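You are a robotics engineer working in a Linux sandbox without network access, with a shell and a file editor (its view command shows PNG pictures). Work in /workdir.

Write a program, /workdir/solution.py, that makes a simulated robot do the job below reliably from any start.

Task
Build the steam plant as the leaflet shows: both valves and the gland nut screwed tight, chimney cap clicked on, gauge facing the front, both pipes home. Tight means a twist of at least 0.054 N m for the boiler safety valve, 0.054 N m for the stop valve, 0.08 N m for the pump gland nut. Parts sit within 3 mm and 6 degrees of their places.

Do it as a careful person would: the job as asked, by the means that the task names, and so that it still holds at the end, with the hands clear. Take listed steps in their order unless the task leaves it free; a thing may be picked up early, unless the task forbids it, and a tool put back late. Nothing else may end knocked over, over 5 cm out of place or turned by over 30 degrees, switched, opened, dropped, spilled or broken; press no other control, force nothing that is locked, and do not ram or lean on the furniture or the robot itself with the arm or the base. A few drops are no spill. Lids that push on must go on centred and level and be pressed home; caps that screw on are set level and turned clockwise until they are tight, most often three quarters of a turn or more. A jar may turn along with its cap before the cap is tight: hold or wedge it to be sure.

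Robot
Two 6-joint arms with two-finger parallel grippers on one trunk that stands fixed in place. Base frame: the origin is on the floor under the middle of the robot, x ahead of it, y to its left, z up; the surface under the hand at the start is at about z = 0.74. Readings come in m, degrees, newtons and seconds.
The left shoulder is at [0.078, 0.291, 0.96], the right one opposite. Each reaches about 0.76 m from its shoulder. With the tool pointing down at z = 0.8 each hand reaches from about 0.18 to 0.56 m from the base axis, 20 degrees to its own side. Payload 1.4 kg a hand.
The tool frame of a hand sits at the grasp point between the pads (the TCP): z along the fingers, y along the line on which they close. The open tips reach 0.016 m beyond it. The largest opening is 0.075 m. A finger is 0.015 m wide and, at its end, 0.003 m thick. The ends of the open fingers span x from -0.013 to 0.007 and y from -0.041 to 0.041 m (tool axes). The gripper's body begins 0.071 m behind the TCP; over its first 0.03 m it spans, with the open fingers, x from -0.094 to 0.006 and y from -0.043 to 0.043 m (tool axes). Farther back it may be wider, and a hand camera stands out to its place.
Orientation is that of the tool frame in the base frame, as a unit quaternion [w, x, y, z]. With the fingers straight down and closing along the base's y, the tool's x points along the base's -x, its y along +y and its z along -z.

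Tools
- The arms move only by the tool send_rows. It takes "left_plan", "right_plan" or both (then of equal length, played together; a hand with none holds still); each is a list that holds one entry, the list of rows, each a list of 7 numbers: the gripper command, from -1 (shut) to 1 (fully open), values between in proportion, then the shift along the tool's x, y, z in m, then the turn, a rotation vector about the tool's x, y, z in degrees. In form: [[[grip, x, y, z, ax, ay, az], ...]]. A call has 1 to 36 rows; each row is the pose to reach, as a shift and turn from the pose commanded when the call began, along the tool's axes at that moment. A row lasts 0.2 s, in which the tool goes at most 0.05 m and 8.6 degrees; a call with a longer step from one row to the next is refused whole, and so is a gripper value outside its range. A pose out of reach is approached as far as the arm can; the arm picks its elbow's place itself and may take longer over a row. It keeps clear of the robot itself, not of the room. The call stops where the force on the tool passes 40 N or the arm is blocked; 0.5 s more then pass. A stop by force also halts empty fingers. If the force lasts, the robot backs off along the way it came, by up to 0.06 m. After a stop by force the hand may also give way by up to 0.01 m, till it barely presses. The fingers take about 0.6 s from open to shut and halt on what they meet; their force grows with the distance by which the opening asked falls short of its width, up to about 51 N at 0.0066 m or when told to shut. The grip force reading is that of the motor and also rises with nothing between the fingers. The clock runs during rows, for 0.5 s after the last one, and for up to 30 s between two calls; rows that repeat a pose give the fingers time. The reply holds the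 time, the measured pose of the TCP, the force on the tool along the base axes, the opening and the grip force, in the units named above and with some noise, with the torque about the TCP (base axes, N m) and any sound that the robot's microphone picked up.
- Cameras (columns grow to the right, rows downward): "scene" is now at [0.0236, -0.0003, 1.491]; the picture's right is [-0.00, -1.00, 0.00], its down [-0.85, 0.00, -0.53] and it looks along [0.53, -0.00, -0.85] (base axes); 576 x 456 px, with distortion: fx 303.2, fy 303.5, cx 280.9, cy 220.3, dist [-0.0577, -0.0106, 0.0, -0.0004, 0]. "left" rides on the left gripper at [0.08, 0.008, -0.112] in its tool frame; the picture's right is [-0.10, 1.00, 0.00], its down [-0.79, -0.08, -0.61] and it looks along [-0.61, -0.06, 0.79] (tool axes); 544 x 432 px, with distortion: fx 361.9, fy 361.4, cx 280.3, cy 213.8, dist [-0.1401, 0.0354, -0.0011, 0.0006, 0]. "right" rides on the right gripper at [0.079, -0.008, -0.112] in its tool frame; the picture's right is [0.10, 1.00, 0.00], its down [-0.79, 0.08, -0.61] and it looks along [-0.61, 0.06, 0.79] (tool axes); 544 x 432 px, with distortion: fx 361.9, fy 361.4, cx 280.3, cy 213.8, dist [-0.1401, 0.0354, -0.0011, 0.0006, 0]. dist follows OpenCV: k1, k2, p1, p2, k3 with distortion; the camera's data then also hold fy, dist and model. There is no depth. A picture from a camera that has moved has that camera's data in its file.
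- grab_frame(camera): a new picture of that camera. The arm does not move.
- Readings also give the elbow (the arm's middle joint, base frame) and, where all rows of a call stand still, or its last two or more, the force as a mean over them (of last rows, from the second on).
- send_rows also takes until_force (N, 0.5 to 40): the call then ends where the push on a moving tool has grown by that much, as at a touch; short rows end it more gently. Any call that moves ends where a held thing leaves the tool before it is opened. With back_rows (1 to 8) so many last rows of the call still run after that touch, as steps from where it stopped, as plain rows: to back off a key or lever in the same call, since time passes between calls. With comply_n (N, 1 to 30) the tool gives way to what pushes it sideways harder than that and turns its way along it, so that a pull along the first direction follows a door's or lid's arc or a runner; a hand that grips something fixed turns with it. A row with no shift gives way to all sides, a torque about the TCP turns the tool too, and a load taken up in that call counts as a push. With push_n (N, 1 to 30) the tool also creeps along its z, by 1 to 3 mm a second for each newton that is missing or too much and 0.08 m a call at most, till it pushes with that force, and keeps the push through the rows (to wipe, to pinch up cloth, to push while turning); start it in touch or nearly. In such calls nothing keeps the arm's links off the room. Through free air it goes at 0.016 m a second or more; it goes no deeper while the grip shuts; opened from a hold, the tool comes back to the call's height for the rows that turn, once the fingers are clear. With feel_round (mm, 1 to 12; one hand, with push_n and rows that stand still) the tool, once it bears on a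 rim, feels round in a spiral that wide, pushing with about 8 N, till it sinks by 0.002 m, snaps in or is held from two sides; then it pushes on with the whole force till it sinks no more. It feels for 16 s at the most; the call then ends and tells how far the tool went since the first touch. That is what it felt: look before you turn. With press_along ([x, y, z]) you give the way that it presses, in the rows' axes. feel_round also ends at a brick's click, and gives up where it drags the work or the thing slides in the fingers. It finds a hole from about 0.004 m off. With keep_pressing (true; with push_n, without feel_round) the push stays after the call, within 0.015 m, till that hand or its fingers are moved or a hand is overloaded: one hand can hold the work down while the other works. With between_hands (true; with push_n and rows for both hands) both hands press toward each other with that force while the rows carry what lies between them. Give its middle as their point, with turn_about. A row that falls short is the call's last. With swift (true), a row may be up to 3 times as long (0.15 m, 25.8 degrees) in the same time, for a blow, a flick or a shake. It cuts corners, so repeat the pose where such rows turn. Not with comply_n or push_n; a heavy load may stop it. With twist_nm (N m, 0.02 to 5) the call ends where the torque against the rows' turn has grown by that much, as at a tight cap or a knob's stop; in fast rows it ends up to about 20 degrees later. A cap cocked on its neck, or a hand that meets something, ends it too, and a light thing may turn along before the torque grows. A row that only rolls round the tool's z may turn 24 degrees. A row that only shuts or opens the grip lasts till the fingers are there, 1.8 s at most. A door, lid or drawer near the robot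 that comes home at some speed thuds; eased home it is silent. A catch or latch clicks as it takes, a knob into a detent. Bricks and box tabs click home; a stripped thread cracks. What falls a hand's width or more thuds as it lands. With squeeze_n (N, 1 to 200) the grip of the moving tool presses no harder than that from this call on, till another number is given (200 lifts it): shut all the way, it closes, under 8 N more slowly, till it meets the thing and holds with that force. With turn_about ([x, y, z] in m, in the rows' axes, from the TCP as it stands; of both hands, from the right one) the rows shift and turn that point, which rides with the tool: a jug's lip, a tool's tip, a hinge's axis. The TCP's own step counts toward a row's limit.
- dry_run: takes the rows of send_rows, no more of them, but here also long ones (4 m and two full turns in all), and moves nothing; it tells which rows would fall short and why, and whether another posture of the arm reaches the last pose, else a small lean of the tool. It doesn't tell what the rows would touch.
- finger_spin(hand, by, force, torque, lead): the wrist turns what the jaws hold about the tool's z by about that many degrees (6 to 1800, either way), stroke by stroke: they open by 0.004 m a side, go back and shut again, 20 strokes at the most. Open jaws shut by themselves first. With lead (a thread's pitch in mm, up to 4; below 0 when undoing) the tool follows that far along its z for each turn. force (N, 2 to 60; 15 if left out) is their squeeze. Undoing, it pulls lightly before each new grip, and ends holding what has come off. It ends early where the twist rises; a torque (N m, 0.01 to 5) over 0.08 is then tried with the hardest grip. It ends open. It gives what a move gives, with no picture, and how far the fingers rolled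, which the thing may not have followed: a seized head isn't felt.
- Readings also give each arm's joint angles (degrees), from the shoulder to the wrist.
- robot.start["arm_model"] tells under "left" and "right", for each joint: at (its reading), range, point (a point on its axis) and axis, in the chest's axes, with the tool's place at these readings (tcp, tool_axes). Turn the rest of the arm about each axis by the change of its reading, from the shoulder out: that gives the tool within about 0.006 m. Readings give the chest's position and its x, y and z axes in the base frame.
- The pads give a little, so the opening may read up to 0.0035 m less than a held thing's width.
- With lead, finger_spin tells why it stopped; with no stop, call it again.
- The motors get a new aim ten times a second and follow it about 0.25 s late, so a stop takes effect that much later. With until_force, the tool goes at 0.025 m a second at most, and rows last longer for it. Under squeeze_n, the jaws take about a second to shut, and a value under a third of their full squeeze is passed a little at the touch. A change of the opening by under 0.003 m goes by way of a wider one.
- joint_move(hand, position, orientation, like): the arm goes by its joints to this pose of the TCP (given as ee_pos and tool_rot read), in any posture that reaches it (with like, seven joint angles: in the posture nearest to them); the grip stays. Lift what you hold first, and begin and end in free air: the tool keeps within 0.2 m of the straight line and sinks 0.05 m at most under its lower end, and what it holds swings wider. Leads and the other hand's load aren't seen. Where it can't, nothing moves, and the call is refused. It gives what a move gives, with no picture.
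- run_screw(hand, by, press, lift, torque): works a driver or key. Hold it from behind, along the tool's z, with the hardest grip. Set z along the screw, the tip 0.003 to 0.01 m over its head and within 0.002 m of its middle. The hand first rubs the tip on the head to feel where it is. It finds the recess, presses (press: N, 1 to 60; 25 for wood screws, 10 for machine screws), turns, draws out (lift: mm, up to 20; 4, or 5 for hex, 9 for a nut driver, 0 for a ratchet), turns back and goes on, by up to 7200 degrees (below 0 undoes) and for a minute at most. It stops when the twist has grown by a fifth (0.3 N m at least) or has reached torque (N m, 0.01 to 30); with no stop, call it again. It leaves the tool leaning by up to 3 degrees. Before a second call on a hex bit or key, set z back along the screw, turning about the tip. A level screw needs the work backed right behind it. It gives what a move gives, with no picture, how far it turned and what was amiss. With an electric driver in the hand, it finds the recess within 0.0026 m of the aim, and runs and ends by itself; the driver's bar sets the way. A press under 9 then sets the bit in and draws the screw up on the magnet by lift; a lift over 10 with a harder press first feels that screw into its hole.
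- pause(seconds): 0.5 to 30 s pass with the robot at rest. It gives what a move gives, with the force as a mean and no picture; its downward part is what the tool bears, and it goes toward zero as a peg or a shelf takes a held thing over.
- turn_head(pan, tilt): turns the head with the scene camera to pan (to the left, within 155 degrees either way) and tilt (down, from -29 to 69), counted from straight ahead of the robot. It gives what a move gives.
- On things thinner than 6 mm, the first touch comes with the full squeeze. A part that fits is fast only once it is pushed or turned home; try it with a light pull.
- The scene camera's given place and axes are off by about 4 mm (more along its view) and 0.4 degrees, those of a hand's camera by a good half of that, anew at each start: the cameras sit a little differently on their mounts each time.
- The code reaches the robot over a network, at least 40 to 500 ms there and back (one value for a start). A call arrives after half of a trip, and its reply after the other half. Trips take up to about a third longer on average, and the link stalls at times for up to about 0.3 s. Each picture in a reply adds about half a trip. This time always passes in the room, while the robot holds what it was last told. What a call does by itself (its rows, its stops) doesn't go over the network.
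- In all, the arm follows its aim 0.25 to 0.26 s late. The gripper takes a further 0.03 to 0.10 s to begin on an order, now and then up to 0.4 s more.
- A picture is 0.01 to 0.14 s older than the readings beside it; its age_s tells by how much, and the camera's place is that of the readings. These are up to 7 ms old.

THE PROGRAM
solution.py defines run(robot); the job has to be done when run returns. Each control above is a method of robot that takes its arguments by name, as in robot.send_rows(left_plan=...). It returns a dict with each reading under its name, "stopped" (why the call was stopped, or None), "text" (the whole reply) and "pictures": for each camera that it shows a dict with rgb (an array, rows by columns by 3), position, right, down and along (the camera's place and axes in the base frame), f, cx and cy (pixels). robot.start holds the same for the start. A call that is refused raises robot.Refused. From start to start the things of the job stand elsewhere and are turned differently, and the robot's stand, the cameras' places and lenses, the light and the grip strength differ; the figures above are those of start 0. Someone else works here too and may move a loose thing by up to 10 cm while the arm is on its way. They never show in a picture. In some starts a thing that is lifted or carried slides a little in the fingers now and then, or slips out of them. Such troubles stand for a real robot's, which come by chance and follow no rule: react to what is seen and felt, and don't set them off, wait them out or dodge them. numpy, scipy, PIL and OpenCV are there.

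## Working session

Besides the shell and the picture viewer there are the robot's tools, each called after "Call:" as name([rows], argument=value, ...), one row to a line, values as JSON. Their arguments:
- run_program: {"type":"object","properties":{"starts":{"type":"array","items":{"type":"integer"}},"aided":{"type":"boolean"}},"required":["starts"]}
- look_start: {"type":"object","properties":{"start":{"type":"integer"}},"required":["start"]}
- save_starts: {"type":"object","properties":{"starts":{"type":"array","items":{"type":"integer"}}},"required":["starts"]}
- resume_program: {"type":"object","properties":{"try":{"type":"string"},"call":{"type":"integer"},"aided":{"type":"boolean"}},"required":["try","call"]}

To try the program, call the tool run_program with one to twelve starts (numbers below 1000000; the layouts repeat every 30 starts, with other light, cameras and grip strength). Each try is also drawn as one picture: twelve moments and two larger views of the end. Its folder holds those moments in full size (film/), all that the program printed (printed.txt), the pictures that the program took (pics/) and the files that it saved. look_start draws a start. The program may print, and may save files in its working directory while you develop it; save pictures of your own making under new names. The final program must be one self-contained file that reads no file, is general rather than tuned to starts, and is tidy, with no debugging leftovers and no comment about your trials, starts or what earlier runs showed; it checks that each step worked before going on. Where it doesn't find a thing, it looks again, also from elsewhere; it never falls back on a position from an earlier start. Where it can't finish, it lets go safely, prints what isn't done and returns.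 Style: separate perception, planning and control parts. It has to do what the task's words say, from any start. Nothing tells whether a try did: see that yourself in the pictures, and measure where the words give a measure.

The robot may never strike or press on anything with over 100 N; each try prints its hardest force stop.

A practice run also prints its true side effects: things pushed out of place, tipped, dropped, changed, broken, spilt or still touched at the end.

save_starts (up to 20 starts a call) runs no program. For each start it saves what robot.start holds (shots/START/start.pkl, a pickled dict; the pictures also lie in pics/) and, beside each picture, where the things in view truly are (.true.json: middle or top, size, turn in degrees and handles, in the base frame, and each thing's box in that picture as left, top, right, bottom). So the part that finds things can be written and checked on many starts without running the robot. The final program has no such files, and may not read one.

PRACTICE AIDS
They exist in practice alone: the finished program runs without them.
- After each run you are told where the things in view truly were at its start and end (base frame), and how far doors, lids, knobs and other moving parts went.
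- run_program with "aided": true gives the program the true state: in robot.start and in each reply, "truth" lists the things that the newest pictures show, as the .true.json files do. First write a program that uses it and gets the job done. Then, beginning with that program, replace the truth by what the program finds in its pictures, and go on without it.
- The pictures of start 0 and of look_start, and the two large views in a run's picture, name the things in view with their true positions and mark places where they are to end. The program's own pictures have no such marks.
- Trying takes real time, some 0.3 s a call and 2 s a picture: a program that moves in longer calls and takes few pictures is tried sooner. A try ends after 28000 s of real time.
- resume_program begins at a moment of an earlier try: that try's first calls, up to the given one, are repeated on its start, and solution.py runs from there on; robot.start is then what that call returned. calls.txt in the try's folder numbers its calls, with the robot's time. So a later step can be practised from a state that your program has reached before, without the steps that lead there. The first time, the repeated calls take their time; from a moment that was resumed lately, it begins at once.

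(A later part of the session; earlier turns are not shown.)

```bash
cd /workdir; wc -l src/*.py; cat src/40_hand.py
```

```text
   129 src/00_geometry.py
   184 src/10_shape.py
   194 src/12_parts.py
    33 src/14_hand_shape.py
   143 src/16_kinds.py
   291 src/20_fit.py
    76 src/24_colour.py
   244 src/26_scene.py
   240 src/28_search.py
   153 src/30_arm.py
   183 src/32_space.py
   272 src/34_route.py
    61 src/36_sight.py
   249 src/40_hand.py
   247 src/42_pilot.py
   349 src/44_skills.py
   139 src/50_job.py
  3187 total

# =============================================================================
# Control: one arm
# =============================================================================

ROW_SHIFT, ROW_TURN, MOST_ROWS = 45 * MM, 8 * DEG, 36
STIFFNESS = np.array([80.0, 80, 80, 10, 10, 10])
FRICTION = np.array([0.17, 0.45, 0.3, 0.23, 0.23, 0.23]) * DEG
NIMBLENESS = np.array([0.1, 0.01, 0.5, 1, 1, 0])
THINNEST = 3.4 * MM
POSE_SCATTER = np.diag(np.r_[np.full(3, 0.6 * MM), np.full(3, 0.15 * DEG)] ** 2)


class Trouble(Exception):
    """A step did not go as planned."""


class Blocked(Trouble):
    """An arm did not get where it was sent."""


class Lost(Trouble):
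    """A part is not where it was thought to be."""


class Unseen(Trouble):
    """The pictures do not show how a part lies in the jaws."""


def differ(one, other, distance, angle):
    twist = twist_between(one, other)
    return np.linalg.norm(twist[:3]) > distance or np.linalg.norm(twist[3:]) > angle


def straight(start, goal, step=5 * MM):
    """Poses along a straight line, without the first."""
    twist = twist_between(start, goal)
    count = int(max(np.linalg.norm(twist[:3]) / step, np.linalg.norm(twist[3:]) / (4 * DEG))) + 1
    return np.array([start @ twist_to_pose(twist * (i + 1) / count) for i in range(count)])


class Hand:
    """Moves one arm and keeps track of its aim, its true pose and its load."""

    def __init__(self, rig, side):
        self.rig, self.side = rig, side
        self.model = ArmModel(side, rig.robot.start)
        self.optics = rig.robot.start["pictures"][side]
        self.frame = Frame(np.eye(4))
        self.correction = np.eye(4)
        self.load, self.load_width = None, 0.0
        self.asked, self.astray = WIDEST, False
        self.read(rig.robot.start)
        self.aim, self.lead, self.lead_samples = self.angles, np.zeros(6), 0

    def read(self, reply):
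        self.angles, self.readings = self.model.read_angles(reply), reply[self.side + "_joint angles"]
        self.opening, self.twist = reply[self.side + "_finger_gap"], reply[self.side + "_torque"][2]
        self.frame.local = self.correction @ self.model.tool(self.angles)

    @property
    def pose(self):
        return self.frame.local

    def solve(self, poses):
        return self.model.solve(inverse(self.correction) @ poses)

    def anchor(self, view):
        """Takes the tool's pose from a picture that its camera has just taken."""
        self.frame.local = view.tool.world
        self.correction = self.pose @ inverse(self.model.tool(self.angles))

    def bodies(self):
        return arm_bodies(self.model, self.angles, self.opening)

    def cloud(self, opening=None):
        """Points on the gripper and its load, in the tool frame."""
        points = gripper_cloud(self.model, max(self.opening, opening or 0))
        if self.load:
            points = np.vstack([points, carry(self.load.local, thinned(self.load.shape.skin, 5 * MM))])
        return points

    def send(self, aims, opening=None, **options):
        """Plays motor angles as rows, with further rows between those that lie too far apart."""
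        self.asked = self.asked if opening is None else float(np.clip(opening, 0, WIDEST))
        aims = np.vstack([self.aim, aims])
        counts = np.int32(self.row_shares(aims) / 1.05) + 1
        aims = np.vstack([np.linspace(a, b, count + 1)[1:] for a, b, count in zip(aims, aims[1:], counts)])
        for first in range(0, len(aims), MOST_ROWS):
            batch = aims[first:first + MOST_ROWS]
            origin = forward(self.model.base, self.aim)[0]
            rows = [[2 * self.asked / WIDEST - 1,
                     *(twist_between(origin, tool) / [1, 1, 1, DEG, DEG, DEG]).tolist()]
                    for tool in forward(self.model.base, batch)[0]]
            reply = self.rig.call("send_rows", **{self.side + "_plan": [rows]}, **options)
            self.aim = batch[-1]
            stop = reply["stopped"] or "leant on" in reply["text"] and "it leant on something"
            if stop or "out of reach" in reply["text"]:
                self.reset_aim()
            if stop or abs(self.aim - batch[-1]).max() > 3 * DEG:
                raise Blocked(f"the {self.side} arm fell short: {stop or 'out of reach'}")

    def reset_aim(self):
        """Aims the arm at where it is: rows count from the last aim, which a stop leaves unknown."""
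        self.aim, self.astray = self.angles, True
        tool = forward(self.model.base, self.aim)[0]
        with contextlib.suppress(Trouble):
            self.rig.call("joint_move", hand=self.side, position=tool[:3, 3].tolist(), like=self.readings,
                          orientation=np.roll(Rotation.from_matrix(tool[:3, :3]).as_quat(), 1).tolist())
            self.astray = False

    def row_shares(self, path):
        """What share of the longest row each step of a path takes."""
        tools = forward(self.model.base, path)[0]
        shifts = np.linalg.norm(np.diff(tools[:, :3, 3], axis=0), axis=1)
        turns = np.arccos(np.clip(((tools[1:, :3, :3] * tools[:-1, :3, :3]).sum((1, 2)) - 1) / 2, -1, 1))
        return np.maximum(shifts / ROW_SHIFT, turns / ROW_TURN)

    def paced(self, path, pace):
        """Rows along a path of motor angles, eased in and out, at a share of the top speed."""
        fine = fine_path(np.vstack([self.aim, path]), 2 * DEG)
        cost = np.r_[0, np.cumsum(self.row_shares(fine) + 1e-9)] / pace
        speeds = np.ones(int(cost[-1] + 2))
        speeds[[0, -1]] = 0.5
        marks = np.cumsum(speeds) * cost[-1] / speeds.sum()
        return np.transpose([np.interp(marks, cost, joint) for joint in fine.T])

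    def follow(self, path, pace, opening=None):
        """Goes along motor angles through free air, aiming ahead by what load and friction hold back."""
        path = np.vstack([self.angles, path])
        drag = FRICTION * np.tanh((path[-1] - path[max(len(path) - 5, 0)]) / (0.3 * DEG))
        aims = np.clip(path[1:] + self.lead + drag, self.model.low - [0, 0, 6 * DEG, 0, 0, 0], self.model.high - DEG)
        self.send(self.paced(aims, pace), opening)
        allowed = np.array([7 * MM, 3 * DEG]) * (5 if self.load else 1)
        if differ(*self.model.tool(np.array([self.aim - self.lead, self.angles])), *allowed):
            self.reset_aim()
        elif self.load and self.asked == 0:
            self.lead_samples = min(self.lead_samples + 1, 4)
            self.lead = self.lead + (self.aim - self.angles - drag - self.lead) / self.lead_samples

    def travel(self, path, pace=1.0, opening=None):
        if self.astray:
            self.reset_aim()
        self.correction, self.lead_samples = np.eye(4), 0
        self.follow(path, pace, opening)

    def reaches(self, goal):
        return self.model.leeway(self.solve(goal)) > -DEG

    def head_for(self, goal, pace=0.4):
        """Goes straight toward a pose, as far as the arm can."""
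        path = self.solve(straight(self.pose, goal))
        leeways = self.model.leeway(path)
        self.follow(path[np.cumsum(leeways < min(leeways[0], 0) - 6 * DEG) == 0], pace)

    def move(self, goal, pace=0.4):
        if not self.reaches(goal):
            raise Trouble(f"the {self.side} arm does not reach")
        self.head_for(goal, pace)

    def settle(self, goal, within, point=(0, 0, 0), tries=4):
        """Nudges the joints of least friction till a point that rides with the tool is near its goal."""
        for _ in range(tries):
            miss = carry(goal, point) - carry(self.pose, point)
            if np.linalg.norm(miss * [1, 1, 0.7]) < within:
                break
            levers = self.levers(point)
            step = NIMBLENESS * (levers @ np.linalg.solve(levers.T * NIMBLENESS @ levers + 1e-4 * np.eye(3), miss))
            strain = (self.aim - self.angles - self.lead).clip(-FRICTION, FRICTION)
            slack = (np.sign(step) * FRICTION - strain) * np.tanh(abs(step) / (0.1 * DEG))
            self.send([self.aim + step.clip(-1.5 * DEG, 1.5 * DEG) + 0.8 * slack] * 2)

    def bear(self, poses, forces, point):
        """Goes through poses, one a row, with a point of the tool bearing down."""
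        self.send(self.solve(poses) + self.lead + np.outer(forces, self.levers(point) @ -UP / STIFFNESS))

    def relax(self):
        """Takes all force off the tool."""
        self.lead, self.lead_samples = np.zeros(6), 0
        self.send(self.paced([self.angles], 0.5))

    def grip(self, opening, squeeze=200):
        self.send([self.aim], opening, squeeze_n=squeeze)

    @property
    def is_empty(self):
        return self.opening < THINNEST

    def holds(self, width):
        return not self.is_empty and -5 * MM < self.opening - width < 2.5 * MM

    def levers(self, point):
        """How a point that rides with the tool moves as each joint turns."""
        tool, places, axes = forward(self.model.base, self.angles)
        return cross(axes, carry(tool, point) - places[:-1])

    def look(self):
        """A picture from the hand's camera, placed by the readings."""
        picture = self.rig.call("grab_frame", camera=self.side)["pictures"][self.side]
        return self.view_of(picture)

    def view_of(self, picture):
        place, jacobian, spread = self.model.expect(lambda error: self.model.camera(self.angles, error))
        view = View(picture, place).loosen(np.linalg.inv(spread + POSE_SCATTER))
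        view.learn = lambda *outcome: self.model.learn(jacobian, *outcome)
        view.tool = Frame(inverse(self.model.camera_mount()), view)
        view.screens = gripper_bodies(view.tool, self.opening) + self.rig.other(self).bodies()
        return view

    def find_mount(self):
        """Measures how the camera sits on the gripper, from the outline of the open fingers."""
        tool = Frame(np.eye(4))
        mount, jacobian, before = self.model.expect(self.model.camera_mount)
        view = View(self.optics, mount, tool).loosen(np.linalg.inv(before))
        bodies = gripper_bodies(tool, self.opening)
        pairs = [(view, body) for body in bodies if body.name == "finger"]
        _, (after,) = fit(pairs, [view], bodies, (8, 5, 3, 2, 1, 0.7))
        self.model.learn(jacobian, before, twist_between(mount, view.local), after)


class Rig:
    """The link to the robot."""

    def __init__(self, robot):
        self.robot = robot
        self.hands = [Hand(self, side) for side in ("left", "right")]
        self.clicks = 0

    def other(self, hand):
        return self.hands[hand is self.hands[0]]

    def call(self, name, **arguments):
        try:
            reply = getattr(self.robot, name)(**arguments)
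        except self.robot.Refused as refusal:
            raise Trouble(f"{name} was refused: {refusal}") from refusal
        if "left_ee_pos" in reply:
            self.clicks += any(sound in reply["text"].partition("heard:")[2] for sound in ("snap", "click"))
            for hand in self.hands:
                hand.read(reply)
        return reply

    def overview(self, pan, tilt):
        """A picture from the head camera."""
        self.call("turn_head", pan=pan, tilt=tilt)
        picture = self.call("grab_frame", camera="scene")["pictures"]["scene"]
        view = View(picture, camera_pose(picture)).loosen(information(5 * MM, 0.5 * DEG))
        view.screens = [body for hand in self.hands for body in hand.bodies()]
        return view
```

```bash
cd /workdir; cat src/42_pilot.py
```

```text
# =============================================================================
# Control: moving about and looking
# =============================================================================

# Poses of the left tool (x, y, z, heading, pitch); the right one mirrors them.
PARK = (0.22, 0.5, 1.02, 50, 10)
SURVEY = [(0.25, 0.36, 0.98, 15, -5), (0.24, 0.12, 0.97, -45, -5), (0.30, 0.20, 1.0, -20, 12),
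          (0.44, 0.14, 0.98, -30, 22), (0.40, 0.17, 0.97, 50, 12), (0.46, 0.38, 1.0, 10, 22),
          (0.37, 0.50, 0.97, -65, 10)]
WORK_AREA = (0.2, -0.62), (0.86, 0.7)
SEARCH_ORDER = ("boiler", "firebox", "tank", "pump", "wide pipe", "narrow pipe", "lid", "chimney", "ram",
                "gauge", "burner", "strainer", "cap", "gland nut", "stop valve", "safety valve")
LEAST_SIGHT, FAIR_SIGHT = 0.42, 0.66
WIDE_WAYS, NARROW_WAYS = ((1, 0), (0.55, 0), (1, 60)), ((0.55, 200), (0.28, 400))
HOLD_SHIFT, HOLD_TURN = np.array([1.5, 0.8, 1.5]) * MM, np.array([1.5, 3, 2]) * DEG
SEAT_SHIFT, SEAT_TURN = 2.3 * MM, 4 * DEG


def posture(hand, spot):
    x, y, z, yaw, pitch = spot
    sign = 1 if hand.side == "left" else -1
    return hand.model.solve(pose(tool_rotation(sign * yaw * DEG, pitch * DEG), (x, sign * y, z)))


def is_same(one, other):
    return one.name == other.name and np.linalg.norm(one.middle - other.middle) < 15 * MM


class Pilot:
    """Takes the arms from place to place, clear of the scene and of each other."""

    def __init__(self, rig, scene):
        self.rig, self.scene = rig, scene

    def space(self):
        return Space(self.scene, [hand.load for hand in self.rig.hands])

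    def try_go(self, hand, goal, opening=None, ways=WIDE_WAYS):
        other, space = self.rig.other(hand), self.space()
        if arm_gap(hand.model, goal, other.model, other.angles) < ARM_GAP / 2:
            return False
        for berth, detours in ways:
            path = plan_path(space, hand.model, hand.angles, goal, hand.cloud(opening),
                             other.model, other.angles, LOADED_CRUISE if hand.load else CRUISE, berth, detours)
            if path is not None:
                with contextlib.suppress(Blocked):
                    hand.travel(path, np.sqrt(berth) * (0.7 if hand.load else 1.0), opening)
                    return True
                break
        return False

    def go(self, hand, goal, opening=None):
        """Gets to a posture, if need be by a narrow way. Returns whether the other arm had to be parked."""
        if self.try_go(hand, goal, opening):
            return False
        other = self.rig.other(hand)
        self.try_go(other, posture(other, PARK))
        if not self.try_go(hand, goal, opening, WIDE_WAYS + NARROW_WAYS):
            raise Trouble(f"no clear path for the {hand.side} arm")
        return True

    def make_room(self, hand, tools):
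        """Parks the other arm if it is near any of the poses that a hand is about to take."""
        other = self.rig.other(hand)
        if arm_gap(hand.model, hand.model.solve(tools), other.model, other.angles).min() < 1.5 * ARM_GAP:
            self.park(other)

    def park(self, hand):
        self.go(hand, posture(hand, PARK))

    def post(self, hand, marks, hiding, other_path=(), eyes=(), slope=30 * DEG):
        """Brings a hand to where its camera shows the marks. Returns whether it got there."""
        other = self.rig.other(hand)
        goal = plan_view(self.space(), hand, marks, hiding, other.model, [other.angles, *other_path],
                         eyes, slope)
        return goal is not None and self.try_go(hand, goal, WIDEST)


class Watcher:
    """Takes the pictures that keep the scene true."""

    def __init__(self, pilot):
        self.pilot, self.rig, self.scene = pilot, pilot.rig, pilot.scene
        self.doubted, self.sights = [], {}

    def look(self, hand):
        view = hand.look()
        if self.scene.register(view):
            hand.anchor(view)
        return view

    def survey(self):
        """Pictures of the whole table, from both hands and the head."""
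        views = []
        for hand in self.rig.hands:
            for spot in SURVEY:
                if self.pilot.try_go(hand, posture(hand, spot), 0):
                    views.append(self.look(hand))
            self.pilot.park(hand)
        for pan in (20, -20):
            views.append(self.rig.overview(pan, 50))
            self.scene.register(views[-1])
        return views

    def find_parts(self, names, views, area=WORK_AREA):
        for name in names:
            self.scene.parts.pop(name, None)
        finder = Finder(self.scene, views, *area)
        phantoms = [one for one, other in itertools.combinations(self.doubted, 2)
                    if one.name in names and is_same(one, other)]
        for body in [*self.scene.parts.values(), *phantoms]:
            finder.exclude(body)
        for name in sorted(names, key=SEARCH_ORDER.index):
            body = finder.find(KINDS[name])
            if body:
                self.scene.parts[name] = body
                finder.exclude(body)

    def refit(self, body, views):
        """Fits a part that stands on the plant to pictures, and rates it."""
        body.loosen_about(body.local[:3, 3], information(2.5 * MM, 4 * DEG))
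        outlines, _ = fit([(view, body) for view in views], [body],
                          [other for other in self.scene.bodies() if other.name != body.name])
        body.quality = edge_support(outlines.values())

    def sight(self, hand, body):
        """Refits a resting part to a new picture and the last ones of it. A poor fit is doubted once."""
        views, is_loose = [self.look(hand), *self.sights.pop(body, [])[:2]], not self.scene.near_seat(body)
        if is_loose:
            found = Judge(self.scene, views).follow(body)
            body.local, body.quality = found.local, found.quality
        else:
            self.refit(body, views)
        is_new = is_loose and not any(is_same(body, other) for other in self.doubted)
        if body.quality < (FAIR_SIGHT if is_new else LEAST_SIGHT):
            self.doubted.append(copy.copy(body))
            raise Lost(f"the {body.name} is not where it was")
        self.sights = {body: views}

    def find_in_hand(self, body, views, slack):
        """Fits a held part to pictures; unless it looks right, tries how it may have slid, swung or spun."""
        expected, down = body.local, -views[0].tool.world[2, :3] * [1, 0, 1]
        places = [shift(*(drop * MM * down)) @ turn(Y_AXIS, swing * DEG, (0, 0, 8 * MM)) @ expected
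                  for drop in (0, 4, 8, 12, 17) for swing in (0, 12, -12, 25, -25)]
        if KINDS[body.name].symmetry != ROUND:
            places += [expected @ turn(UP, spin * DEG) for spin in (13, -13)]
        trials = []
        for place in places:
            body.local, scale = place, 2 if trials else slack
            body.loosen_about(np.zeros(3), information(scale * HOLD_SHIFT, scale * HOLD_TURN))
            outlines, _ = fit([(view, body) for view in views], [body], self.scene.bodies(), (6, 4, 2, 1))
            support, count = edge_support(outlines.values()), sum(map(len, outlines.values()))
            trials.append(((support - 0.4) * count + (0 if trials else 10 + 0.06 * count / slack),
                           body.local, body.prior, body.info))
            if len(trials) == 1 and support > 0.55 + 0.08 * slack:
                break
        _, body.local, body.prior, body.info = max(trials, key=lambda trial: trial[0])

    def measure(self, hand, observer, base=None, slack=1.0):
        """Fits the hand's load, the hand and the part's base to pictures from the hands."""
        body, views = hand.load, [self.look(eye) for eye in (hand, observer) if eye]
        body.parent = views[0].tool
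        self.find_in_hand(body, views, slack)
        free = [body, *views]
        if base in self.scene.seated:
            free.append(base.loosen(information(0.5 * MM, 0.5 * DEG), KINDS[base.name].seat_pose))
        pairs = [(view, body) for view in views] + [p for view in views for p in self.scene.landmarks(view)]
        outlines, _ = fit(pairs, free, self.scene.bodies(), (1.5, 1, 0.7))
        hand.anchor(views[0])
        body.parent = hand.frame
        body.quality = edge_support(outlines[view, body] for view in views)
        return views

    def shows_seated(self, kind, views):
        """Whether pictures show a part on its seat. It is left at the pose that they show."""
        body = self.scene.parts[kind.name]
        trials = [Body(kind.name, kind.shape, place)
                  for place in (self.scene.seat_like(kind, body.world), body.world)]
        for trial in trials:
            self.refit(trial, views)
        best = trials[trials[1].quality > trials[0].quality + 0.03]
        self.scene.detach(body)
        body.local, body.quality = best.local, best.quality
        miss = twist_between(self.scene.seat_like(kind, body.world), body.world)
        return (body.quality > LEAST_SIGHT and np.linalg.norm(miss[:3]) < SEAT_SHIFT
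                and np.linalg.norm(miss[3:]) < SEAT_TURN)

    def close_ups(self, kind):
        """Pictures of a part's seat from two sides."""
        marks = carry(self.scene.seat_of(kind), thinned(kind.shape.skin, 8 * MM))
        marks = marks[marks[:, 2] > marks[:, 2].max() - 15 * MM] if kind.well else marks
        hiding, views = self.scene.bodies([self.scene.parts.get(kind.name)]), []
        for hand in self.rig.hands * 2:
            if len(views) < 2 and self.pilot.post(hand, marks, hiding, eyes=[view.world[:3, 3] for view in views],
                                                  slope=(70 if kind.well else 35) * DEG):
                views.append(self.look(hand))
        return views

    def confirm(self, kind, views):
        """Notes a part as seated if these pictures, or else close-ups, show it so."""
        if self.shows_seated(kind, views) or self.shows_seated(kind, views + self.close_ups(kind)):
            self.scene.attach(kind)
        return self.scene.is_seated(kind)

    def review(self):
        """Checks that the parts which can be seen are still on their seats."""
        kinds = [kind for name, kind in KINDS.items() if name not in ENCLOSED and self.scene.is_seated(kind)]
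        views = [view for kind in kinds if kind.name in ("boiler", "pump") for view in self.close_ups(kind)]
        for kind in kinds:
            self.confirm(kind, views)

    def look_around(self, spot):
        """Pictures of the table around a spot, from both hands and the head."""
        around = np.arange(12) * np.pi / 6
        marks = np.c_[spot[:2] + 0.1 * np.c_[np.cos(around), np.sin(around)], np.full(12, BOARD_TOP + 0.02)]
        views = []
        for hand in sorted(self.rig.hands, key=lambda hand: -hand.model.base[1, 3] * spot[1])[::-1]:
            for slope in 75 * DEG, 45 * DEG:
                eyes = [view.world[:3, 3] for view in views]
                if self.pilot.post(hand, marks, self.scene.seated, eyes=eyes, slope=slope):
                    views.append(self.look(hand))
            self.pilot.park(hand)
        views.append(self.rig.overview(heading(spot) / DEG, 50))
        self.scene.register(views[-1])
        return views

    def find_again(self, kind):
        """Looks for a part around where it last was, then on its seat, then all over the table."""
        name, parts = kind.name, self.scene.parts
        last, views = parts.get(name), []
        if last:
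            spot = last.middle
            views = self.look_around(spot)
            self.find_parts([name], views, (spot[:2] - 0.16, spot[:2] + 0.16))
        quality = parts[name].quality if name in parts else 0
        if last and self.scene.near_seat(last) and quality < 0.8:
            parts[name] = last
            if self.shows_seated(kind, self.close_ups(kind)) and self.scene.is_fast(kind):
                self.scene.attach(kind)
            if self.scene.is_seated(kind) or last.quality > max(quality, LEAST_QUALITY):
                return
        if quality < SURE_QUALITY or parts[name] is last:
            self.find_parts([name], self.survey() + views)
        if name not in parts:
            self.doubted = []
            raise Lost(f"the {name} is nowhere to be seen")
```

```bash
cd /workdir; cat src/44_skills.py
```

```text
# =============================================================================
# Control: picking, placing and fastening
# =============================================================================

STIR_ROWS, STIR_RADIUS, STIR_SWING, STIR_FORCE = 20, 1.5 * MM, 3.5 * DEG, 2.5
SLIDE_FORCE = 1.2
STROKE_TURNS = np.arange(96, -97, -8) * DEG
SCREW_GAP, GAP_DOUBT, THREAD_LEAD = 0.8 * MM, 0.6 * MM, MM / (2 * np.pi)
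SAFE_SLIP, OVERTURN = 5 * MM, 500 * DEG
RUNNING_SQUEEZE, TIGHT_SQUEEZE, IDLE_TWIST = 14, 28, 0.05


def stand_off(space, hand, near, cloud):
    """The pose from which a pose near a grasp is best approached, and to which the hand draws back."""
    options = [shift(z=up) @ near @ shift(z=-back)
               for up, back in ((0, 0.06), (0.03, 0.03), (0.06, 0), (0, 0.03), (0.03, 0), (0, 0.01))]

    def worth(option):
        angles = hand.model.solve(option)
        return sum(min(spare, 0) for spare in (
            space.room(straight(near, option), cloud).min() - 10 * MM, space.forearm_gap(hand.model, angles) - 10 * MM,
            stand_gap(hand.model, option) - STAND_GAP, hand.model.leeway(angles) - DEG))

    return max(options, key=worth)


def stirred(poses, point, radius, swing):
    """The poses with a circling and a swinging about the upright through a point laid over them."""
    rows = np.arange(len(poses))
    fade = np.minimum(rows[::-1] / 3, 1)
    circle = radius * fade * np.exp(2j * np.pi * rows / 9)
    yaws = swing * fade * np.sin(np.pi * rows / 2)
    return np.array([shift(step.real, step.imag) @ turn(UP, yaw, carry(tool, point)) @ tool
                     for step, yaw, tool in zip(circle, yaws, poses)])


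class Transfer:
    """Carries out one leg of a part's route."""

    def __init__(self, watcher, kind, leg):
        self.watcher, self.pilot, self.scene = watcher, watcher.pilot, watcher.scene
        self.kind, self.leg, self.hand, self.station = kind, leg, leg.hand, leg.station
        self.body = self.scene.parts[kind.name]
        self.entry = self.station.entry
        self.rim = kind.rim if self.station.final else self.entry
        self.thread, self.shy = np.array([kind.thread, kind.shy]) * MM * self.station.final
        self.observer, self.is_at, self.is_in = None, None, False
        self.attempted = self.body.world @ leg.pick

    def run(self):
        captive = self.scene.is_captive(self.body)
        if captive:
            self.resume()
        else:
            if not self.hand.load:
                self.pick()
            self.bring()
        self.insert() if self.entry else self.press(1.0)
        self.is_in = True
        if self.thread:
            self.screw(captive)
        if self.shy:
            self.hand.move(self.goal(self.shy))
            self.hand.settle(self.goal(self.shy), MM, self.foot)
        if self.station.final:
            self.scene.fastened.add(self.kind.name)
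        self.release()
        if self.station.final:
            self.confirm()

    def abandon(self, lost):
        """Takes the hand out after a mishap: up with its load, or else open and back."""
        hand = self.hand
        if hand.load and not (lost or self.is_in or hand.is_empty):
            rise = self.rim + HOVER - self.offset[2]
            if rise > 3 * MM and np.hypot(*self.offset[:2]) < 30 * MM:
                hand.head_for(shift(z=rise) @ hand.pose)
        elif hand.load or self.is_at:
            self.release()

    # Where things are

    def respin(self, place, like):
        return spun_like(place, like) if self.kind.symmetry == ROUND else place

    @property
    def target(self):
        place = self.station.place
        return self.scene.seat_like(self.kind, place) if self.station.final else place

    def goal(self, height=0.0):
        """The tool's pose that holds the part at a height over its station."""
        return shift(z=height) @ self.target @ inverse(self.body.local)

    def swung(self, angle, height):
        """The tool's pose in the planned grasp, swung about the part's axis."""
        return shift(z=height) @ self.target @ turn(UP, angle) @ self.leg.put

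    @property
    def foot(self):
        return self.body.local[:3, 3]

    @property
    def offset(self):
        """How high the part is over its station, and how far aside where it enters."""
        miss = (self.body.world - self.target)[:3]
        return miss[:, 3] + max(self.entry - miss[2, 3], 0) * miss[:, 2] * [1, 1, 0]

    def is_sunk(self):
        return -3 * MM < self.offset[2] < self.entry - 2.2 * MM and np.hypot(*self.offset[:2]) < 4.5 * MM

    def is_tighter(self, tool, planned, opening):
        """Whether the hand has markedly less room in a pose than in the one that was planned."""
        model, space = self.hand.model, Space(self.scene, [self.body])
        now, before = crowding(space, model, np.array([tool, planned]), gripper_cloud(model, opening))
        return now > before + 1.5 and differ(tool, planned, 2 * MM, 2 * DEG)

    def check_hold(self):
        if self.hand.is_empty:
            raise Lost(f"the {self.body.name} has left the jaws")

    def measure(self, slack):
        """Finds out how the part lies in the jaws; deep in a well, only where the hand is."""
        self.check_hold()
        if self.station.final and self.kind.well and self.offset[2] < self.kind.well * MM / 2:
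            self.watcher.look(self.hand)
            return
        base = self.scene.base_of(self.kind) if self.station.final else None
        self.watcher.measure(self.hand, self.observer, base, slack if self.observer else slack / 2)
        self.body.local = self.respin(self.body.local, inverse(self.leg.put))
        if self.body.quality < 0.35 and not self.is_sunk():
            raise Unseen(f"the {self.body.name} is not seen in the hand")
        if not self.is_in and differ(self.leg.put, inverse(self.body.local), 6 * MM, 10 * DEG):
            self.attempted = None
            raise Trouble(f"the {self.body.name} has shifted in the jaws")

    # The steps

    def take_hold(self, grip, planned):
        """Closes the jaws on the part, which was planned to be at a pose, looking at it on the way."""
        hand, body = self.hand, self.body
        opening = open_for(self.leg.width, self.leg.origin.play)

        def grasp(back=0.0):
            return self.respin(body.local, planned) @ grip @ shift(z=-back)

        def sight():
            self.watcher.sight(hand, body)
            if differ(planned @ grip, grasp(), 9 * MM, 8 * DEG) or self.is_tighter(grasp(), planned @ grip, opening):
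                self.attempted = None
                raise Trouble(f"the {body.name} lies otherwise than planned")

        start = stand_off(self.pilot.space(), hand, grasp(BACK_OFF), hand.cloud(opening))
        self.pilot.make_room(hand, np.array([start, grasp(), shift(z=self.leg.origin.lift) @ grasp()]))
        self.pilot.go(hand, hand.model.solve(start), opening)
        sight()
        hand.move(grasp(BACK_OFF), 0.7)
        sight()
        self.is_at, self.watcher.sights = self.leg.origin, {}
        hand.move(grasp(BACK_OFF - 10 * MM))
        hand.settle(grasp(BACK_OFF - 10 * MM), 2.5 * MM)
        hand.move(grasp(7 * MM))
        hand.move(grasp())
        hand.settle(grasp(), 1.2 * MM)
        held = inverse(hand.pose) @ body.local
        hand.grip(0)
        if not hand.holds(self.leg.width):
            raise Lost(f"the jaws missed the {body.name}")
        body.local, body.parent = self.respin(held, inverse(self.leg.put)), hand.frame
        hand.load, hand.load_width, hand.lead_samples = body, self.leg.width, 0

    def pick(self):
        self.take_hold(self.leg.pick, self.body.local)
        self.scene.fastened.discard(self.kind.name)
        lifted = shift(z=self.leg.origin.lift) @ self.hand.pose
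        self.hand.head_for(lifted)
        if (lifted - self.hand.pose)[2, 3] > 5 * MM:
            self.hand.head_for(lifted)
        self.check_hold()

    def resume(self):
        """Takes hold of a part that has caught on its seat, to go on fastening it."""
        self.attempted = self.station.place @ self.leg.put
        self.take_hold(self.leg.put, self.target)
        self.is_at, self.is_in = self.station, True
        self.post_observer()
        self.measure(2)

    def post_observer(self):
        """Brings the other hand to where it sees the part go in, or else out of the way."""
        hand, observer, hover = self.hand, self.pilot.rig.other(self.hand), self.goal(self.rim + HOVER)
        tools = [hover, self.goal(), self.goal() @ shift(z=-0.09), self.goal(0.06) @ shift(z=-BACK_OFF)]
        if self.thread:
            tools += [self.swung(angle, 0) for angle in self.stroke_range()[::3]]
        path = hand.model.solve(np.array(tools))
        marks = carry(shift(z=self.rim + 3 * MM) @ self.target, thinned(self.kind.shape.skin, 8 * MM))
        hiding = self.scene.bodies([self.body]) + arm_bodies(hand.model, path[0], hand.opening)
        if self.pilot.post(observer, marks, hiding, path, [carry(hover, hand.model.mount[:3, 3])]):
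            self.observer = observer
        else:
            self.observer = None
            self.pilot.park(observer)

    def bring(self):
        """Carries the part to above its station, with the other hand watching."""
        self.attempted = self.station.place @ self.leg.put
        self.body.local = self.respin(self.body.local, inverse(self.leg.put))
        self.post_observer()
        self.check_hold()
        if self.pilot.go(self.hand, self.hand.model.solve(self.goal(self.rim + HOVER))) or not self.observer:
            self.post_observer()
        self.is_at = self.station
        self.measure(2)
        if self.is_tighter(self.goal(), self.swung(0, 0), open_for(self.leg.width, self.station.play)):
            self.attempted = None
            raise Trouble(f"the {self.body.name} is held otherwise than planned")

    def touch_down(self):
        hand, entry = self.hand, self.entry
        if self.offset[2] < entry + 2 * MM:
            hand.head_for(shift(z=entry + 6 * MM - self.offset[2]) @ hand.pose)
        if self.offset[2] > self.rim + 9 * MM > entry + 9 * MM:
            hand.move(self.goal(self.rim + 3 * MM))
        hand.move(self.goal(entry + 7 * MM))
        hand.move(self.goal(entry + 3 * MM))
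        hand.settle(self.goal(entry + 2.5 * MM), 1.5 * MM, self.foot, tries=2)
        hand.bear(np.array([self.goal(entry - 1.5 * MM)] * 3), np.ones(3), self.foot)

    def stir(self, centre):
        """Rubs the part about on the rim of its station, so that it may find its way in."""
        poses = [shift(*centre) @ self.goal(min(self.offset[2], self.entry))] * STIR_ROWS
        self.hand.bear(stirred(poses, self.foot, STIR_RADIUS, STIR_SWING),
                       np.minimum(np.arange(STIR_ROWS) / 8, 1) * STIR_FORCE, self.foot)

    def press(self, force):
        """Slides the part down, presses it onto its station and eases off."""
        gentle, clicks = min(force, SLIDE_FORCE), self.pilot.rig.clicks
        heights = np.linspace(self.offset[2], self.shy, int(abs(self.offset[2] - self.shy) / (3 * MM)) + 3)
        poses = np.array([self.goal(height) for height in np.r_[heights, np.full(7, self.shy)]])
        forces = np.r_[np.full(len(heights), gentle), np.linspace(gentle, force, 5), force, force]
        with contextlib.suppress(Blocked):
            self.hand.bear(stirred(poses, self.foot, MM, 1.5 * DEG) if self.entry else poses, forces, self.foot)
            if force > gentle:
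                self.hand.bear(poses[-2:], [force / 2, gentle], self.foot)
        if self.kind.clicks and self.station.final and self.pilot.rig.clicks > clicks:
            self.scene.fastened.add(self.kind.name)

    def insert(self):
        """Works the part down into its station: till it clicks, is home, or rests on its thread."""
        kind, seating = self.kind, self.station.final and not self.shy
        force, centre, allowed = kind.press if seating else SLIDE_FORCE, np.zeros(3), 1.3 * MM
        for attempt in range(9):
            if not self.is_sunk():
                if attempt % 3 == 0 or np.hypot(*self.offset[:2]) > 4.5 * MM:
                    self.touch_down()
                    centre = np.zeros(3)
                self.stir(centre)
            pressing = self.is_sunk() and not self.thread
            if pressing:
                self.press(force)
                if seating and kind.clicks and (self.scene.is_fast(kind) or force > 2 * kind.press):
                    return
                force += 0.4 * kind.press * (seating and kind.clicks)
            self.measure(0.4 if self.is_sunk() else 1)
            is_down = self.offset[2] < self.thread + self.shy + allowed and np.hypot(*self.offset[:2]) < 2.5 * MM
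            if is_down and not (seating and kind.clicks):
                return
            allowed = min(allowed + 0.4 * MM * pressing, SEAT_SHIFT)
            centre = np.clip(centre - 0.7 * self.offset * [1, 1, 0], -4 * MM, 4 * MM)
        raise Trouble(f"the {self.body.name} does not go in")

    def stroke_range(self):
        """The turns about the part's axis, highest first, through which the hand can swing freely."""
        model, middle = self.hand.model, len(STROKE_TURNS) // 2
        tools = np.array([self.swung(angle, 0) for angle in STROKE_TURNS])
        room = self.pilot.space().room(tools, gripper_cloud(model, open_for(self.leg.width)))
        free = (model.leeway(model.solve(tools)) > 4 * DEG) & (room > 2 * MM)
        free |= (STROKE_TURNS <= 0) & (STROKE_TURNS > -self.station.stroke)
        runs = np.cumsum(~free)
        return STROKE_TURNS[free & (runs == runs[middle])]

    def regrip(self, swing, start, gap, squeeze, look):
        """Opens the jaws, swings them back to the start of a stroke and shuts them on the part again."""
        hand = self.hand
        hand.relax()
        hand.grip(open_for(self.leg.width))
        angles = np.linspace(swing, start, int(abs(start - swing) / ROW_TURN) + 2)
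        tools = np.array([self.swung(angle, gap) for angle in angles])
        hand.follow(hand.solve(tools), 1.0)
        if look:
            self.watcher.look(hand)
        hand.settle(tools[-1], 1.2 * MM, tries=3)
        hand.grip(0, squeeze)
        self.check_hold()
        self.body.local = self.respin(inverse(hand.pose) @ shift(z=gap) @ self.target, inverse(self.leg.put))

    def stroke(self, length, gap, force):
        """Turns the part clockwise and follows it down its thread, by gap at the most."""
        axis = self.body.world[:3, 3]
        poses = [shift(z=-min(angle * THREAD_LEAD, gap)) @ turn(UP, -angle, axis) @ self.hand.pose
                 for angle in np.linspace(0, length, int(length / ROW_TURN) + 2)[1:]]
        self.hand.bear(np.array(poses), np.full(len(poses), force), self.foot)

    def screw(self, resumed):
        """Runs the part down in long strokes, then turns on in short ones till the jaws slip on it."""
        turns, short = self.stroke_range(), 2 * SAFE_SLIP / self.leg.width
        start, swing, needed = 0.0, None, IDLE_TWIST + 1.3 * self.kind.twist
        self.hand.grip(0, RUNNING_SQUEEZE)
        for attempt in range(3):
            gap, doubt = (min(self.offset[2], self.thread), GAP_DOUBT) if resumed else (self.thread, 0)
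            twists = [0, 0, 0]
            while gap + doubt > -OVERTURN * THREAD_LEAD and np.median(twists[-3:]) < needed:
                length = np.clip((gap - doubt) / THREAD_LEAD, short, turns[0] - turns[-1])
                squeeze = RUNNING_SQUEEZE if length > short else TIGHT_SQUEEZE + 8 * attempt
                if swing is not None:
                    last, start = start, np.clip(length / 2, turns[-1] + length, turns[0])
                    self.regrip(swing, start, max(gap, 0), squeeze, abs(start - last) > 10 * DEG)
                length = min(length, start - turns[-1])
                self.stroke(length, max(gap, 0), 1.5 * (swing is None))
                twists.append(self.hand.twist * (squeeze > RUNNING_SQUEEZE))
                gap, swing = gap - length * THREAD_LEAD, start - length
            self.hand.relax()
            self.measure(2)
            if self.offset[2] < SCREW_GAP and (np.median(twists[-3:]) > needed or attempt == 2):
                return
            resumed = True
        raise Trouble(f"the {self.body.name} does not screw down")

    def release(self):
        """Lets go and draws back: along the fingers, but straight up out of a well."""
        hand, body, play = self.hand, self.body, self.is_at.play if self.is_at else JAW_PLAY
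        hand.relax()
        self.scene.detach(body)
        if self.is_in and self.station.final and self.kind.is_fastener:
            body.local = shift(z=np.clip(self.offset[2], 0, self.thread)) @ self.target
        hand.load, opening = None, open_for(self.leg.width, play)
        hand.grip(opening)
        if hand.opening < opening - 0.8 * MM:
            hand.grip(hand.opening - MM)
        back, up = hand.pose @ shift(z=-BACK_OFF), shift(z=BACK_OFF) @ hand.pose
        hand.head_for(up if play < JAW_PLAY or hand.reaches(up) > hand.reaches(back) else back)
        self.is_at = None
        hand.head_for(stand_off(Space(self.scene, [body]), hand, hand.pose, hand.cloud()), 0.7)

    def confirm(self):
        watcher, kind = self.watcher, self.kind
        if not watcher.confirm(kind, [watcher.look(eye) for eye in (self.hand, self.observer) if eye]):
            raise (Trouble if self.body.quality > LEAST_SIGHT else Lost)(f"the {kind.name} is not on its seat")
```

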